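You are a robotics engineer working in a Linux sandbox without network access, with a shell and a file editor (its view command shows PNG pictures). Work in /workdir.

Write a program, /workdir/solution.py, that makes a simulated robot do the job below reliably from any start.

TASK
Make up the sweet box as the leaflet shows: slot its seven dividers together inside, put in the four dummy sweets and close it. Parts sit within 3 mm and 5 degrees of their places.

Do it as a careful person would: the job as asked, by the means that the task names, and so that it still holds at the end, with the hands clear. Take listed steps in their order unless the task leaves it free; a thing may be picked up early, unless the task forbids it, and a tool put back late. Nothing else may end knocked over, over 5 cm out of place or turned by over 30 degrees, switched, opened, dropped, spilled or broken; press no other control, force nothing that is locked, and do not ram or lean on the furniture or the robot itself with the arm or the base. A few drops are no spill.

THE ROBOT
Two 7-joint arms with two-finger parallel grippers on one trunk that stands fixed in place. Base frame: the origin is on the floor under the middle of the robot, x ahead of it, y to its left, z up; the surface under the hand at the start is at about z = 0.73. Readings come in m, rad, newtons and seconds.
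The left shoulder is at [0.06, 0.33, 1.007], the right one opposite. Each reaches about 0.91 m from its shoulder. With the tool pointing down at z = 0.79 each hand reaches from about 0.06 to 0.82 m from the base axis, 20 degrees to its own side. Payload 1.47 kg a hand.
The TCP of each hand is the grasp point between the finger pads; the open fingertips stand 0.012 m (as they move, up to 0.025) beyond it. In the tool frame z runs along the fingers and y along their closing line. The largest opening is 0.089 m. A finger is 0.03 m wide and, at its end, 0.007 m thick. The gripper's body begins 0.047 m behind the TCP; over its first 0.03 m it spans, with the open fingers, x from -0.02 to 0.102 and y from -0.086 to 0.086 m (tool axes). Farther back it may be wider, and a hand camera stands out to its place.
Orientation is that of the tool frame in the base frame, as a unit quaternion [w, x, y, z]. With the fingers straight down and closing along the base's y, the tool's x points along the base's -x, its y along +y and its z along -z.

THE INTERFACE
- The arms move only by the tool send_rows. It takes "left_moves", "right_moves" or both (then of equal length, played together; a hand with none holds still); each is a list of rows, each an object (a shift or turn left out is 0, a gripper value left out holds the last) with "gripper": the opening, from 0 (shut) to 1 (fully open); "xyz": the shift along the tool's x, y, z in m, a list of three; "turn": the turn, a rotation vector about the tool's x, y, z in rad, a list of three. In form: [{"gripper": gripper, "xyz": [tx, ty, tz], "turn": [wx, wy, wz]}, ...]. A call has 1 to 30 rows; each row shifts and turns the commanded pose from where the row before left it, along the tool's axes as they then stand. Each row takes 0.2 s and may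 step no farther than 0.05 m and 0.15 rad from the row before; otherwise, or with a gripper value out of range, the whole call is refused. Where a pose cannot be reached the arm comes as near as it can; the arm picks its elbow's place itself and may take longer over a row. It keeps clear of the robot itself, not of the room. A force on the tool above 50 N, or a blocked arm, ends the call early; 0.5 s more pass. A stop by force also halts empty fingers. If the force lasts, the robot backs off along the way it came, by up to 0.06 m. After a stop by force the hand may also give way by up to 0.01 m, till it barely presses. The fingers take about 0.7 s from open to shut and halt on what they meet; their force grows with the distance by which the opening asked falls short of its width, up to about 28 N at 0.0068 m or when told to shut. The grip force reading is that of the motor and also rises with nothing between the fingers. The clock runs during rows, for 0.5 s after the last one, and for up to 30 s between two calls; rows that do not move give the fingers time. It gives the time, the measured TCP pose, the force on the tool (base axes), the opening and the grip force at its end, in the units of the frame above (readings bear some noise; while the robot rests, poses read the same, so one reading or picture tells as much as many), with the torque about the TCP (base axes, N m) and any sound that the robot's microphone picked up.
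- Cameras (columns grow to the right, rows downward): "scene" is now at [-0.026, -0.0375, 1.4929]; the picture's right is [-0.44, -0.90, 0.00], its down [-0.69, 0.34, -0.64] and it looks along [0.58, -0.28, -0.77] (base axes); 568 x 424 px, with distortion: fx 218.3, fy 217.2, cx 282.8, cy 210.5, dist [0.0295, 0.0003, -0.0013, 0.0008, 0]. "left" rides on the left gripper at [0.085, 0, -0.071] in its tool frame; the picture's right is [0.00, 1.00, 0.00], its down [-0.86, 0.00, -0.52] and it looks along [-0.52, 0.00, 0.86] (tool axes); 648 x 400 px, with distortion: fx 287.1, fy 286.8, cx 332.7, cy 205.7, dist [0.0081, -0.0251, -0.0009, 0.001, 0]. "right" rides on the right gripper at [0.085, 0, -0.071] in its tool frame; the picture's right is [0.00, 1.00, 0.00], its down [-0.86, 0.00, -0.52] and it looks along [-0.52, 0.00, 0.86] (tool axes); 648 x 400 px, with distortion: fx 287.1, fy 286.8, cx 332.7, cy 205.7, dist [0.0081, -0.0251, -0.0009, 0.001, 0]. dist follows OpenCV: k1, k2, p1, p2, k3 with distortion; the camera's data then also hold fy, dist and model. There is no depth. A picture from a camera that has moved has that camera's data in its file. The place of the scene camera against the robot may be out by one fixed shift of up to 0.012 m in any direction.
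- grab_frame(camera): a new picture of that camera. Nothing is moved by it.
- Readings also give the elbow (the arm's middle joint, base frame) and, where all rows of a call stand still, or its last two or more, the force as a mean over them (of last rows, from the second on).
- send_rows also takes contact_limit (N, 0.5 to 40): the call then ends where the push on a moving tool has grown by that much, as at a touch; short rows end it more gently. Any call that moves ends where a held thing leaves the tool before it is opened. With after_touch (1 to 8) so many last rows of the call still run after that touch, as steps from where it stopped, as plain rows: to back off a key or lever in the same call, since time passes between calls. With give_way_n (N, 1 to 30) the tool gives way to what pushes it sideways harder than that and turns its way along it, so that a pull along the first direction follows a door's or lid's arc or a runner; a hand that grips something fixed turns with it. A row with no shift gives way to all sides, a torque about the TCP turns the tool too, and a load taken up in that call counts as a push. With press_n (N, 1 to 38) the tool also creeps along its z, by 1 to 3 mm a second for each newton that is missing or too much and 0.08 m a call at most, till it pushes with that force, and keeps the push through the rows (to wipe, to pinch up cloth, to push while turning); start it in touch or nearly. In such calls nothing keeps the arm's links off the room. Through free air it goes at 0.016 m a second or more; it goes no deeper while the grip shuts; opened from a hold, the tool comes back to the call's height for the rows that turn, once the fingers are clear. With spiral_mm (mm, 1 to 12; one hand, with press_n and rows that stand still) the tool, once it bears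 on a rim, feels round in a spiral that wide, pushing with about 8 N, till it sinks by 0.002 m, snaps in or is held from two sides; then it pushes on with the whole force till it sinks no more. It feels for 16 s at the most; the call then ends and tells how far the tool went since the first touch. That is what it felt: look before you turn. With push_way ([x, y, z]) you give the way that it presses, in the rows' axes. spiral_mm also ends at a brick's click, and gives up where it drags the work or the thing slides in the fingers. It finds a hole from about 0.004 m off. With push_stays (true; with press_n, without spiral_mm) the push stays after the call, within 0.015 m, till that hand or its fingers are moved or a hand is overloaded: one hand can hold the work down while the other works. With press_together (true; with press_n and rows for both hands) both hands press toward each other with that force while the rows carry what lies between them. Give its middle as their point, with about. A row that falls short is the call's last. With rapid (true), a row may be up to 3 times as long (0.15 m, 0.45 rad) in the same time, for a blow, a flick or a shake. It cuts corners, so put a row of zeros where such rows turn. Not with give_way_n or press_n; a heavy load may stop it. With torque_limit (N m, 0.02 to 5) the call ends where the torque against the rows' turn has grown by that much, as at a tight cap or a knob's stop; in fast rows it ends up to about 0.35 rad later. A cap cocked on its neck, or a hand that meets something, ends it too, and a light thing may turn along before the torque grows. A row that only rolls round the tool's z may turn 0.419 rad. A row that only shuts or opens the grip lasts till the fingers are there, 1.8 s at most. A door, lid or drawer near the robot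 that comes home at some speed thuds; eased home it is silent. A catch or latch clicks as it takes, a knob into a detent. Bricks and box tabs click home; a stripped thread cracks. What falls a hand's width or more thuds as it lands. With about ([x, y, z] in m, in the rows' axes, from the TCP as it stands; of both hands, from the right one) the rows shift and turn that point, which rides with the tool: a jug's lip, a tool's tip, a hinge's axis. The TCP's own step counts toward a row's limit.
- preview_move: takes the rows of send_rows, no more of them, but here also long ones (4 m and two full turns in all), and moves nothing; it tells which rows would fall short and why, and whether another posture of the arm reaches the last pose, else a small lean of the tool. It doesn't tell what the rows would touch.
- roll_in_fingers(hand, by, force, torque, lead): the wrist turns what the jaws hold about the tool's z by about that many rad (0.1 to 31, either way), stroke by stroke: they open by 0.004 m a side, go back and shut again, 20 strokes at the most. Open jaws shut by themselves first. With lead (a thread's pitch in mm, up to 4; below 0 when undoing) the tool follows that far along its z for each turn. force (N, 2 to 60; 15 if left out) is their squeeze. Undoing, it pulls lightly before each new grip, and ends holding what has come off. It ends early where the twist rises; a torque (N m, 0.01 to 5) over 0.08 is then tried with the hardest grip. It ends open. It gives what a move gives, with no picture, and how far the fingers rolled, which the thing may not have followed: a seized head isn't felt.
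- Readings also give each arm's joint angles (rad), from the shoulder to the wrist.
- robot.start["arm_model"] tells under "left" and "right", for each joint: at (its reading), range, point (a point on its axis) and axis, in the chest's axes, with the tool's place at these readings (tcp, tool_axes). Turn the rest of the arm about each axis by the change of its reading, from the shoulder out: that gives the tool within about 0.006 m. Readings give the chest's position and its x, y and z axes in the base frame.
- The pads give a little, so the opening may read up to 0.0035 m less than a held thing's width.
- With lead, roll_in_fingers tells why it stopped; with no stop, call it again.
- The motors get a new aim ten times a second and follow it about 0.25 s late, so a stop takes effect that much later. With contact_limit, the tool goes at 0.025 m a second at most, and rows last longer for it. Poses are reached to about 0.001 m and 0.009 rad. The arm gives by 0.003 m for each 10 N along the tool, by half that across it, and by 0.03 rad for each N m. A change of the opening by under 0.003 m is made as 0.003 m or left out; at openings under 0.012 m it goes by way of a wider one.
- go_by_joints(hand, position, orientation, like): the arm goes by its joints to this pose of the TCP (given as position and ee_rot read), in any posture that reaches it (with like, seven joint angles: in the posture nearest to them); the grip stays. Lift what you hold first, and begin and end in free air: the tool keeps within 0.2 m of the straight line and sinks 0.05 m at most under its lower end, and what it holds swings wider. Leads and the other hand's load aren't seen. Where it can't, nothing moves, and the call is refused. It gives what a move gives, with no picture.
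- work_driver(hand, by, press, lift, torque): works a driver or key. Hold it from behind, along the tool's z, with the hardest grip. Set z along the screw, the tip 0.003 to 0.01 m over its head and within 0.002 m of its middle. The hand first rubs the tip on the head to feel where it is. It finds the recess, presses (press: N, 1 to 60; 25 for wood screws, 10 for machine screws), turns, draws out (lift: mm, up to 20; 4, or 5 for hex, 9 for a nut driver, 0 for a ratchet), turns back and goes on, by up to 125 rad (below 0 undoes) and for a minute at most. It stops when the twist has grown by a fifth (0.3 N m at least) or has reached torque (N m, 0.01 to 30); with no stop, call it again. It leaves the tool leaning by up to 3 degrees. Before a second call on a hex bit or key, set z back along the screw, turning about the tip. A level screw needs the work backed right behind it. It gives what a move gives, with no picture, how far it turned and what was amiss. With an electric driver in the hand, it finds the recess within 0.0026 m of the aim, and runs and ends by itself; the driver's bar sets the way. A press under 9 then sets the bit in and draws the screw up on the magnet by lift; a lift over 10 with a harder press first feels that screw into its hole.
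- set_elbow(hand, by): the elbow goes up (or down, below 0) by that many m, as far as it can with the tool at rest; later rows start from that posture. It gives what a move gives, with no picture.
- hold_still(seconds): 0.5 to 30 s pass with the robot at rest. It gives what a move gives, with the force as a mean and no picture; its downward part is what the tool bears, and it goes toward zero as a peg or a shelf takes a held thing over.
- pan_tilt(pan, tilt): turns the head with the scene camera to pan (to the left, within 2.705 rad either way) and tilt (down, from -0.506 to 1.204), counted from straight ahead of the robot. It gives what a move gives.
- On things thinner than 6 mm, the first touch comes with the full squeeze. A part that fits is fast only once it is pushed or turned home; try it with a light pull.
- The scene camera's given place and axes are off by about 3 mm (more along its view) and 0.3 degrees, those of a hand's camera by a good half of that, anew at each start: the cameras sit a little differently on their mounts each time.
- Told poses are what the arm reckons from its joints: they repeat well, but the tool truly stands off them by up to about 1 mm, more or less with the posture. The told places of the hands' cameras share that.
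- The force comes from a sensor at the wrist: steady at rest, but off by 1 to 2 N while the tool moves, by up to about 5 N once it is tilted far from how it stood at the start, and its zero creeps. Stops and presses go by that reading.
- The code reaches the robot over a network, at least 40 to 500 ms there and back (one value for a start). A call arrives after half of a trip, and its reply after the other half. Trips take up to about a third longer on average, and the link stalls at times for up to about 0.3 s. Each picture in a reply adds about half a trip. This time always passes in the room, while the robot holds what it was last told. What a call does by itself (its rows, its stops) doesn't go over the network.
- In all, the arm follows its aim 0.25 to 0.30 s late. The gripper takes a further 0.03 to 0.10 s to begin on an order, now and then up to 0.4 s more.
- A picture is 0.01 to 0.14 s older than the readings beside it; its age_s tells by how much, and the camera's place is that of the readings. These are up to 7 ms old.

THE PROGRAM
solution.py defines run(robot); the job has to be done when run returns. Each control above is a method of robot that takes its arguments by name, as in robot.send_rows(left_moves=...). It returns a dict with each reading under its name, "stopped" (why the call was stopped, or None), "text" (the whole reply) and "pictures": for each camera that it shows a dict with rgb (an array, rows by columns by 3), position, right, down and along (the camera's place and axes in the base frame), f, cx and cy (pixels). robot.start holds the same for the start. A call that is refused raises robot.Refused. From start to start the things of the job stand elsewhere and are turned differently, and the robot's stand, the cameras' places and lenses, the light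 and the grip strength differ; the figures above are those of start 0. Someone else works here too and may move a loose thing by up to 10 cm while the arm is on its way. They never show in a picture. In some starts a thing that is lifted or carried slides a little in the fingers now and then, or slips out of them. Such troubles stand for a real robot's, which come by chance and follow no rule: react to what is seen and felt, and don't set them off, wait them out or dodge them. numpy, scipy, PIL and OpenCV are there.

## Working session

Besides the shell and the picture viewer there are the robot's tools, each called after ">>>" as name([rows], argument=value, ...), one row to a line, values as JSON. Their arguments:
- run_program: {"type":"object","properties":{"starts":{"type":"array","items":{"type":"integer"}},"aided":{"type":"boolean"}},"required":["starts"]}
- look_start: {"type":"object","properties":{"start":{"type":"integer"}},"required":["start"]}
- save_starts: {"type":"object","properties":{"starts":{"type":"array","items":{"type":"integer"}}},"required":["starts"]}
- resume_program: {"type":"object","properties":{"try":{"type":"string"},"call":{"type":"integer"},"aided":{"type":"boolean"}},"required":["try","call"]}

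Start 0 reads:
clock: 0.0
left_position: [0.4365, 0.1537, 1.0357]
left_ee_rot: [0.001, 0.0, 1.0, -0.001]
left_ft_force: [0.0, 0.0, 0.0]
left_torque: [0.0, 0.0, 0.0]
left_gripper_width: 0.0888
left_grip_force: 0.0
left_joint angles: [0.698, -0.22, -0.234, 2.07, -0.052, 1.285, -2.658]
left_elbow: [0.0569, 0.348, 1.304]
right_position: [0.5281, -0.2966, 1.0193]
right_ee_rot: [-0.001, 0.001, 1.0, 0.0]
right_ft_force: [0.0, 0.0, 0.0]
right_torque: [0.0, 0.0, 0.0]
right_gripper_width: 0.0888
right_grip_force: 0.1
right_joint angles: [-1.419, 0.497, 1.747, 1.897, -0.499, 1.368, -2.679]
right_elbow: [0.1309, -0.4519, 1.269]
chest position: [-0.0001, 0.0001, 1.007]
chest axes: [[1.0, 0.0004, 0.0], [-0.0004, 1.0, 0.0], [0.0, 0.0, 1.0]]
head pan, tilt: [-0.459, 0.873]
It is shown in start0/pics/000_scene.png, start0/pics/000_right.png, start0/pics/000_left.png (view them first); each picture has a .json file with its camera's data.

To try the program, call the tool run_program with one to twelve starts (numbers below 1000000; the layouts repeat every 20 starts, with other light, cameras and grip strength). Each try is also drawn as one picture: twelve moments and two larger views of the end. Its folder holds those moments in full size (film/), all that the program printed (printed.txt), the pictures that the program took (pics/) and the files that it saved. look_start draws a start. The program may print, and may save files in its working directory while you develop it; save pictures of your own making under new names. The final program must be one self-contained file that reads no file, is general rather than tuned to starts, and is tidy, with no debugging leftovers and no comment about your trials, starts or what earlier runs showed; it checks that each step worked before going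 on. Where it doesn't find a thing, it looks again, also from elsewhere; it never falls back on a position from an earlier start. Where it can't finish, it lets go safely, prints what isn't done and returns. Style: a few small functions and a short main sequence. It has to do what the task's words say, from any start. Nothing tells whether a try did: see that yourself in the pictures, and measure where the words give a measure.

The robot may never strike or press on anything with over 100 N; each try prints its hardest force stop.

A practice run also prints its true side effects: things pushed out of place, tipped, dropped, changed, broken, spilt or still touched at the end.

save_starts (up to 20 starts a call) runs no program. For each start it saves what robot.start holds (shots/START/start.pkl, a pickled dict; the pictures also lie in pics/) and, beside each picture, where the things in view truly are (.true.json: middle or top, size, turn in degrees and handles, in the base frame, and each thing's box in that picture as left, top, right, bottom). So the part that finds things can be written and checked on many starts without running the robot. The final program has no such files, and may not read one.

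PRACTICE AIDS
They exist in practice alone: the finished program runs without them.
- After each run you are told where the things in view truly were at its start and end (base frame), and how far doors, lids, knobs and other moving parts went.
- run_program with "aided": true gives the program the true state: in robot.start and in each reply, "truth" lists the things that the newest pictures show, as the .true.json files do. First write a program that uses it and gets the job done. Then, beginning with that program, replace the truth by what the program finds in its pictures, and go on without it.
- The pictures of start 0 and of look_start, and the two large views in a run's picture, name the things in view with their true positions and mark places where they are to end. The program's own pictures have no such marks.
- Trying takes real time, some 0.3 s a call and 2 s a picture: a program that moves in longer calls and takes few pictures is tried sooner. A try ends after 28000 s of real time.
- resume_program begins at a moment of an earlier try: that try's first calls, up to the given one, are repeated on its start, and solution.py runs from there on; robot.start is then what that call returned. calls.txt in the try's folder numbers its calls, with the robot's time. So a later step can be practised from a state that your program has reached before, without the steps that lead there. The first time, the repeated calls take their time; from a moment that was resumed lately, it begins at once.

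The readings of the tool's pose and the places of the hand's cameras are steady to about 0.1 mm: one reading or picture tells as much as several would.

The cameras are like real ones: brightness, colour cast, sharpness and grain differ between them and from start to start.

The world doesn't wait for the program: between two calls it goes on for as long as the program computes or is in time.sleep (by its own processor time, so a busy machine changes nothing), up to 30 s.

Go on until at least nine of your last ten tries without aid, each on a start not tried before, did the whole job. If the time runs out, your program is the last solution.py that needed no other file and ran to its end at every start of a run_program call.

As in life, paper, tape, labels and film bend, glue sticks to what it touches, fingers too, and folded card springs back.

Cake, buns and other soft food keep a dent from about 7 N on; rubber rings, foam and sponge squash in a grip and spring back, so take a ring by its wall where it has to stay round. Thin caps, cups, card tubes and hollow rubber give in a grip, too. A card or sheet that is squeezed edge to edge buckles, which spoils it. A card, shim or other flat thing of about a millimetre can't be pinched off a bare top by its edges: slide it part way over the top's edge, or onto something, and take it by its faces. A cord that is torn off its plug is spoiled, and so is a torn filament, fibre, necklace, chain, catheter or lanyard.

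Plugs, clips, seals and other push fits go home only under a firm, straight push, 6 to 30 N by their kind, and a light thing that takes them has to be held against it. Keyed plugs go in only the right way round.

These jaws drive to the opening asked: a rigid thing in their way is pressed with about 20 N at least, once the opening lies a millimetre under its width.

```bash
cd /workdir; ls -laR . | head -100; nproc; free -g; python3 -c "import numpy, scipy, cv2, PIL; print(numpy.__version__, scipy.__version__, cv2.__version__, PIL.__version__)"; python3 --version
```

```text
.:
total 16
drwxr-xr-x  4 agent agent 4096 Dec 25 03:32 .
drwxr-xr-x 22 root  root  4096 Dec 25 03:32 ..
drwxr-xr-x  2 agent agent 4096 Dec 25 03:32 pics
drwxr-xr-x  3 agent agent 4096 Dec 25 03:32 start0

./pics:
total 8
drwxr-xr-x 2 agent agent 4096 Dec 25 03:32 .
drwxr-xr-x 4 agent agent 4096 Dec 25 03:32 ..

./start0:
total 12
drwxr-xr-x 3 agent agent 4096 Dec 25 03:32 .
drwxr-xr-x 4 agent agent 4096 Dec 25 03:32 ..
drwxr-xr-x 2 agent agent 4096 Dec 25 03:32 pics

./start0/pics:
total 1024
drwxr-xr-x 2 agent agent   4096 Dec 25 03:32 .
drwxr-xr-x 3 agent agent   4096 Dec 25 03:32 ..
-rw-r--r-- 1 agent agent    274 Jan  1  1970 000_left.json
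-rw-r--r-- 1 agent agent 359725 Jan  1  1970 000_left.png
-rw-r--r-- 1 agent agent    275 Jan  1  1970 000_right.json
-rw-r--r-- 1 agent agent 334609 Jan  1  1970 000_right.png
-rw-r--r-- 1 agent agent    277 Jan  1  1970 000_scene.json
-rw-r--r-- 1 agent agent 328316 Jan  1  1970 000_scene.png
2
               total        used        free      shared  buff/cache   available
Mem:               3           0           3           0           0           3
Swap:              0           0           0
2.3.5 1.16.1 4.12.0 12.3.0
Python 3.13.15
```

View /workdir/start0/pics/000_scene.png

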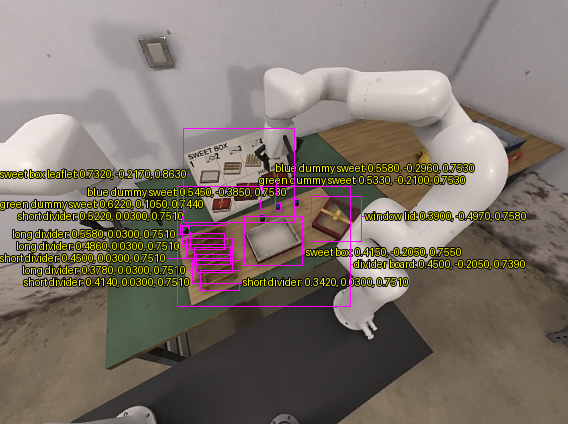

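View /workdir/start0/pics/000_right.png

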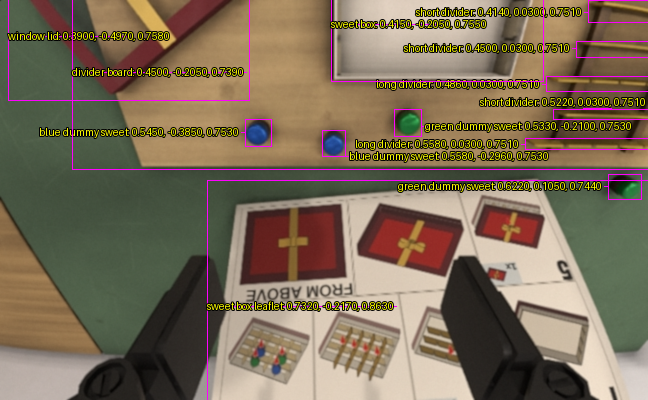

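View /workdir/start0/pics/000_left.png

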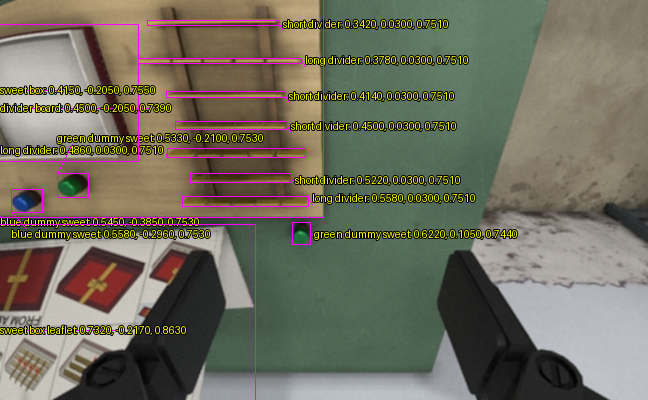

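>>> save_starts(starts=[0,1,2,3,4,5,6,7,8,9,10,11,12,13,14,15,16,17,18,19])

```text
shots/0: start.pkl, pics/000_scene.true.json, pics/000_right.true.json, pics/000_left.true.json
shots/1: start.pkl, pics/000_scene.true.json, pics/000_right.true.json, pics/000_left.true.json
shots/2: start.pkl, pics/000_scene.true.json, pics/000_right.true.json, pics/000_left.true.json
shots/3: start.pkl, pics/000_scene.true.json, pics/000_right.true.json, pics/000_left.true.json
shots/4: start.pkl, pics/000_scene.true.json, pics/000_right.true.json, pics/000_left.true.json
shots/5: start.pkl, pics/000_scene.true.json, pics/000_right.true.json, pics/000_left.true.json
shots/6: start.pkl, pics/000_scene.true.json, pics/000_right.true.json, pics/000_left.true.json
shots/7: start.pkl, pics/000_scene.true.json, pics/000_right.true.json, pics/000_left.true.json
shots/8: start.pkl, pics/000_scene.true.json, pics/000_right.true.json, pics/000_left.true.json
shots/9: start.pkl, pics/000_scene.true.json, pics/000_right.true.json, pics/000_left.true.json
shots/10: start.pkl, pics/000_scene.true.json, pics/000_right.true.json, pics/000_left.true.json
shots/11: start.pkl, pics/000_scene.true.json, pics/000_right.true.json, pics/000_left.true.json
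shots/12: start.pkl, pics/000_scene.true.json, pics/000_right.true.json, pics/000_left.true.json
shots/13: start.pkl, pics/000_scene.true.json, pics/000_right.true.json, pics/000_left.true.json
shots/14: start.pkl, pics/000_scene.true.json, pics/000_right.true.json, pics/000_left.true.json
shots/15: start.pkl, pics/000_scene.true.json, pics/000_right.true.json, pics/000_left.true.json
shots/16: start.pkl, pics/000_scene.true.json, pics/000_right.true.json, pics/000_left.true.json
shots/17: start.pkl, pics/000_scene.true.json, pics/000_right.true.json, pics/000_left.true.json
shots/18: start.pkl, pics/000_scene.true.json, pics/000_right.true.json, pics/000_left.true.json
shots/19: start.pkl, pics/000_scene.true.json, pics/000_right.true.json, pics/000_left.true.json
```

```bash
cd /workdir; cat start0/pics/*.json; ls -R shots | head -40
```

```text
{"position": [0.3512, 0.1531, 1.1064], "right": [0.0002, 1.0, -0.0012], "down": [0.8547, 0.0004, 0.5192], "along": [0.5192, -0.0012, -0.8547], "f": 287.1, "cx": 332.7, "cy": 205.7, "fy": 286.8, "dist": [0.0081, -0.0251, -0.0009, 0.001, 0], "model": "radial", "age_s": 0.021}{"position": [0.4431, -0.2968, 1.0899], "right": [0.002, 1.0, -0.0002], "down": [0.8558, -0.0016, 0.5173], "along": [0.5173, -0.0012, -0.8558], "f": 287.1, "cx": 332.7, "cy": 205.7, "fy": 286.8, "dist": [0.0081, -0.0251, -0.0009, 0.001, 0], "model": "radial", "age_s": 0.021}{"position": [-0.026, -0.0375, 1.4929], "right": [-0.4421, -0.897, 0.0], "down": [-0.6873, 0.3388, -0.6425], "along": [0.5763, -0.2841, -0.7663], "f": 218.3, "cx": 282.8, "cy": 210.5, "fy": 217.2, "dist": [0.0295, 0.0003, -0.0013, 0.0008, 0], "model": "radial", "age_s": 0.024}shots:
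0
1
10
11
12
13
14
15
16
17
18
19
2
3
4
5
6
7
8
9

shots/0:
pics
start.pkl

shots/0/pics:
000_left.json
000_left.png
000_left.true.json
000_right.json
000_right.png
000_right.true.json
000_scene.json
000_scene.png
000_scene.true.json

shots/1:
pics
start.pkl
```

```bash
cd /workdir; cat shots/0/pics/000_scene.true.json; echo; python3 -c "
import pickle, numpy as np
s=pickle.load(open('shots/0/start.pkl','rb'))
for k,v in s.items():
    if k=='pictures':
        for c,p in v.items():
            print(c,{kk:(vv if kk!='rgb' else vv.shape) for kk,vv in p.items()})
    else: print(k,':',v)
"
```

```text
{"time_s": 0.0, "things": [{"name": "long divider", "centre": [0.378, 0.03, 0.751], "size": [0.175, 0.002, 0.024], "yaw": -90.0, "tilt": 0, "foot_top_z": [0.739, 0.763], "box": [192, 260, 241, 283]}, {"name": "long divider", "centre": [0.486, 0.03, 0.751], "size": [0.175, 0.002, 0.024], "yaw": -90.0, "tilt": 0, "foot_top_z": [0.739, 0.763], "box": [186, 238, 232, 258]}, {"name": "long divider", "centre": [0.558, 0.03, 0.751], "size": [0.175, 0.002, 0.024], "yaw": -90.0, "tilt": 0, "foot_top_z": [0.739, 0.763], "box": [182, 225, 227, 244]}, {"name": "short divider", "centre": [0.342, 0.03, 0.751], "size": [0.132, 0.002, 0.024], "yaw": -90.0, "tilt": 0, "foot_top_z": [0.739, 0.763], "box": [200, 270, 239, 290]}, {"name": "short divider", "centre": [0.414, 0.03, 0.751], "size": [0.132, 0.002, 0.024], "yaw": -90.0, "tilt": 0, "foot_top_z": [0.739, 0.763], "box": [196, 254, 232, 272]}, {"name": "short divider", "centre": [0.45, 0.03, 0.751], "size": [0.132, 0.002, 0.024], "yaw": -90.0, "tilt": 0, "foot_top_z": [0.739, 0.763], "box": [194, 247, 230, 264]}, {"name": "short divider", "centre": [0.522, 0.03, 0.751], "size": [0.132, 0.002, 0.024], "yaw": -90.0, "tilt": 0, "foot_top_z":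 [0.739, 0.763], "box": [190, 233, 224, 249]}, {"name": "green dummy sweet", "centre": [0.622, 0.105, 0.744], "size": [0.027, 0.027, 0.028], "yaw": -23.0, "tilt": 0, "foot_top_z": [0.73, 0.757], "box": [180, 226, 189, 234]}, {"name": "blue dummy sweet", "centre": [0.545, -0.385, 0.753], "size": [0.027, 0.027, 0.028], "yaw": 116.0, "tilt": 0, "foot_top_z": [0.739, 0.766], "box": [293, 199, 299, 207]}, {"name": "green dummy sweet", "centre": [0.533, -0.21, 0.753], "size": [0.027, 0.027, 0.028], "yaw": -133.0, "tilt": 0, "foot_top_z": [0.739, 0.766], "box": [259, 214, 265, 222]}, {"name": "blue dummy sweet", "centre": [0.558, -0.296, 0.753], "size": [0.027, 0.027, 0.028], "yaw": 71.0, "tilt": 0, "foot_top_z": [0.739, 0.766], "box": [275, 203, 280, 210]}, {"name": "window lid", "centre": [0.39, -0.497, 0.758], "size": [0.188, 0.146, 0.039], "yaw": -59.0, "tilt": 0, "foot_top_z": [0.739, 0.778], "box": [311, 196, 361, 241]}, {"name": "sweet box leaflet", "centre": [0.732, -0.217, 0.863], "size": [0.42, 0.193, 0.265], "yaw": -84.0, "tilt": 0, "foot_top_z": [0.73, 0.995], "box": [183, 128, 294, 222]}, {"name": "sweet box", "centre": [0.415, -0.205, 0.755], "size": [0.188, 0.146, 0.033], "yaw": -90.0, "tilt": 0, "foot_top_z": [0.739, 0.772], "box": [244, 216, 302, 265]}, {"name": "divider board", "centre": [0.45, -0.205, 0.739], "size": [0.69, 0.29, 0.018], "yaw": -90.0, "tilt": 0, "foot_top_z": [0.73, 0.748], "box": [177, 186, 350, 306]}]}
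stopped : None
text : clock: 0.0
left_position: [0.4365, 0.1537, 1.0357]
left_ee_rot: [0.001, 0.0, 1.0, -0.001]
left_ft_force: [0.0, 0.0, 0.0]
left_torque: [0.0, 0.0, 0.0]
left_gripper_width: 0.0888
left_grip_force: 0.0
left_joint angles: [0.698, -0.22, -0.234, 2.07, -0.052, 1.285, -2.658]
left_elbow: [0.0569, 0.348, 1.304]
right_position: [0.5281, -0.2966, 1.0193]
right_ee_rot: [-0.001, 0.001, 1.0, 0.0]
right_ft_force: [0.0, 0.0, 0.0]
right_torque: [0.0, 0.0, 0.0]
right_gripper_width: 0.0888
right_grip_force: 0.1
right_joint angles: [-1.419, 0.497, 1.747, 1.897, -0.499, 1.368, -2.679]
right_elbow: [0.1309, -0.4519, 1.269]
chest position: [-0.0001, 0.0001, 1.007]
chest axes: [[1.0, 0.0004, 0.0], [-0.0004, 1.0, 0.0], [0.0, 0.0, 1.0]]
head pan, tilt: [-0.459, 0.873]
clock : 0.0
left_position : [0.4365, 0.1537, 1.0357]
left_ee_rot : [0.001, 0.0, 1.0, -0.001]
left_ft_force : [0.0, 0.0, 0.0]
left_torque : [0.0, 0.0, 0.0]
left_gripper_width : 0.0888
left_grip_force : 0.0
left_joint angles : [0.698, -0.22, -0.234, 2.07, -0.052, 1.285, -2.658]
left_elbow : [0.0569, 0.348, 1.304]
right_position : [0.5281, -0.2966, 1.0193]
right_ee_rot : [-0.001, 0.001, 1.0, 0.0]
right_ft_force : [0.0, 0.0, 0.0]
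right_torque : [0.0, 0.0, 0.0]
right_gripper_width : 0.0888
right_grip_force : 0.1
right_joint angles : [-1.419, 0.497, 1.747, 1.897, -0.499, 1.368, -2.679]
right_elbow : [0.1309, -0.4519, 1.269]
chest position : [-0.0001, 0.0001, 1.007]
chest axes : [[1.0, 0.0004, 0.0], [-0.0004, 1.0, 0.0], [0.0, 0.0, 1.0]]
head pan, tilt : [-0.459, 0.873]
scene {'position': array([-0.026 , -0.0375,  1.4929]), 'right': array([-0.4421, -0.897 ,  0.    ]), 'down': array([-0.6873,  0.3388, -0.6425]), 'along': array([ 0.5763, -0.2841, -0.7663]), 'f': 218.3, 'cx': 282.8, 'cy': 210.5, 'fy': 217.2, 'dist': array([ 0.0295,  0.0003, -0.0013,  0.0008,  0.    ]), 'model': 'radial', 'age_s': 0.024, 'rgb': (424, 568, 3)}
right {'position': array([ 0.4431, -0.2968,  1.0899]), 'right': array([ 2.e-03,  1.e+00, -2.e-04]), 'down': array([ 0.8558, -0.0016,  0.5173]), 'along': array([ 0.5173, -0.0012, -0.8558]), 'f': 287.1, 'cx': 332.7, 'cy': 205.7, 'fy': 286.8, 'dist': array([ 0.0081, -0.0251, -0.0009,  0.001 ,  0.    ]), 'model': 'radial', 'age_s': 0.021, 'rgb': (400, 648, 3)}
left {'position': array([0.3512, 0.1531, 1.1064]), 'right': array([ 2.0e-04,  1.0e+00, -1.2e-03]), 'down': array([8.547e-01, 4.000e-04, 5.192e-01]), 'along': array([ 0.5192, -0.0012, -0.8547]), 'f': 287.1, 'cx': 332.7, 'cy': 205.7, 'fy': 286.8, 'dist': array([ 0.0081, -0.0251, -0.0009,  0.001 ,  0.    ]), 'model': 'radial', 'age_s': 0.021, 'rgb': (400, 648, 3)}
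arm_model : {'left': {'at': [0.69813, -0.22026, -0.23475, 2.06979, -0.05219, 1.28509, -2.65779], 'range': [[-3.05433, 3.05433], [-2.02458, 2.05949], [-3.05433, 3.05433], [-0.05236, 3.15905], [-3.05433, 3.05433], [-1.65806, 3.10669], [-3.05433, 3.05433]], 'point': [[0.06, 0.33, 0.0], [0.06, 0.33, 0.0], [0.011, 0.3711, 0.2859], [0.057, 0.3485, 0.2971], [0.3691, 0.1891, 0.2754], [0.3691, 0.1891, 0.2754], [0.4365, 0.1536, 0.1785]], 'axis': [[0.0, 0.0, -1.0], [0.6427, 0.7661, 0.0], [0.1674, -0.1404, -0.9758], [0.4513, 0.8909, -0.0508], [-0.8498, 0.4464, 0.2803], [0.4649, 0.8854, -0.0008], [-0.001, 0.0014, 1.0]], 'slides': [False, False, False, False, False, False, False], 'tcp': [0.4367, 0.1534, 0.0287], 'tool_axes': [[-1.0, -0.0003, -0.001], [-0.0003, 1.0, -0.0014], [0.001, -0.0014, -1.0]]}, 'right': {'at': [-1.41983, 0.49707, 1.74673, 1.89682, -0.49986, 1.36799, -2.6796], 'range': [[-3.05433, 3.05433], [-2.02458, 2.05949], [-3.05433, 3.05433], [-0.05236, 3.15905], [-3.05433, 3.05433], [-1.65806, 3.10669], [-3.05433, 3.05433]], 'point': [[0.06, -0.33, 0.0], [0.06, -0.33, 0.0], [0.081, -0.4681, 0.2575], [0.1309, -0.4524, 0.2619], [0.4602, -0.3304, 0.2592], [0.4602, -0.3304, 0.2592], [0.5282, -0.2966, 0.1621]], 'axis': [[0.0, 0.0, 1.0], [0.9886, 0.1505, 0.0], [0.0718, -0.4715, 0.8789], [-0.3033, 0.8292, 0.4696], [0.8771, 0.4355, -0.2025], [-0.4446, 0.8957, 0.0002], [-0.0011, -0.0004, -1.0]], 'slides': [False, False, False, False, False, False, False], 'tcp': [0.528, -0.2967, 0.0123], 'tool_axes': [[-1.0, 0.0013, 0.0011], [0.0013, 1.0, -0.0004], [-0.0011, -0.0004, -1.0]]}}
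```

```bash
cd /workdir; mkdir -p view; python3 -c "
from PIL import Image
import numpy as np
for c in ['scene','left','right']:
    im=Image.open(f'shots/0/pics/000_{c}.png')
    im=im.resize((im.width*2,im.height*2),Image.LANCZOS)
    im.save(f'view/s0_{c}.png')
W=Image.new('RGB',(568*3,424*3))
for k in range(2):
  for i in range(9):
    W.paste(Image.open(f'shots/{i+1+k*9}/pics/000_scene.png'),((i%3)*568,(i//3)*424))
  W.save(f'view/scenes{k}.png')
"
```

```text
(no output)
```

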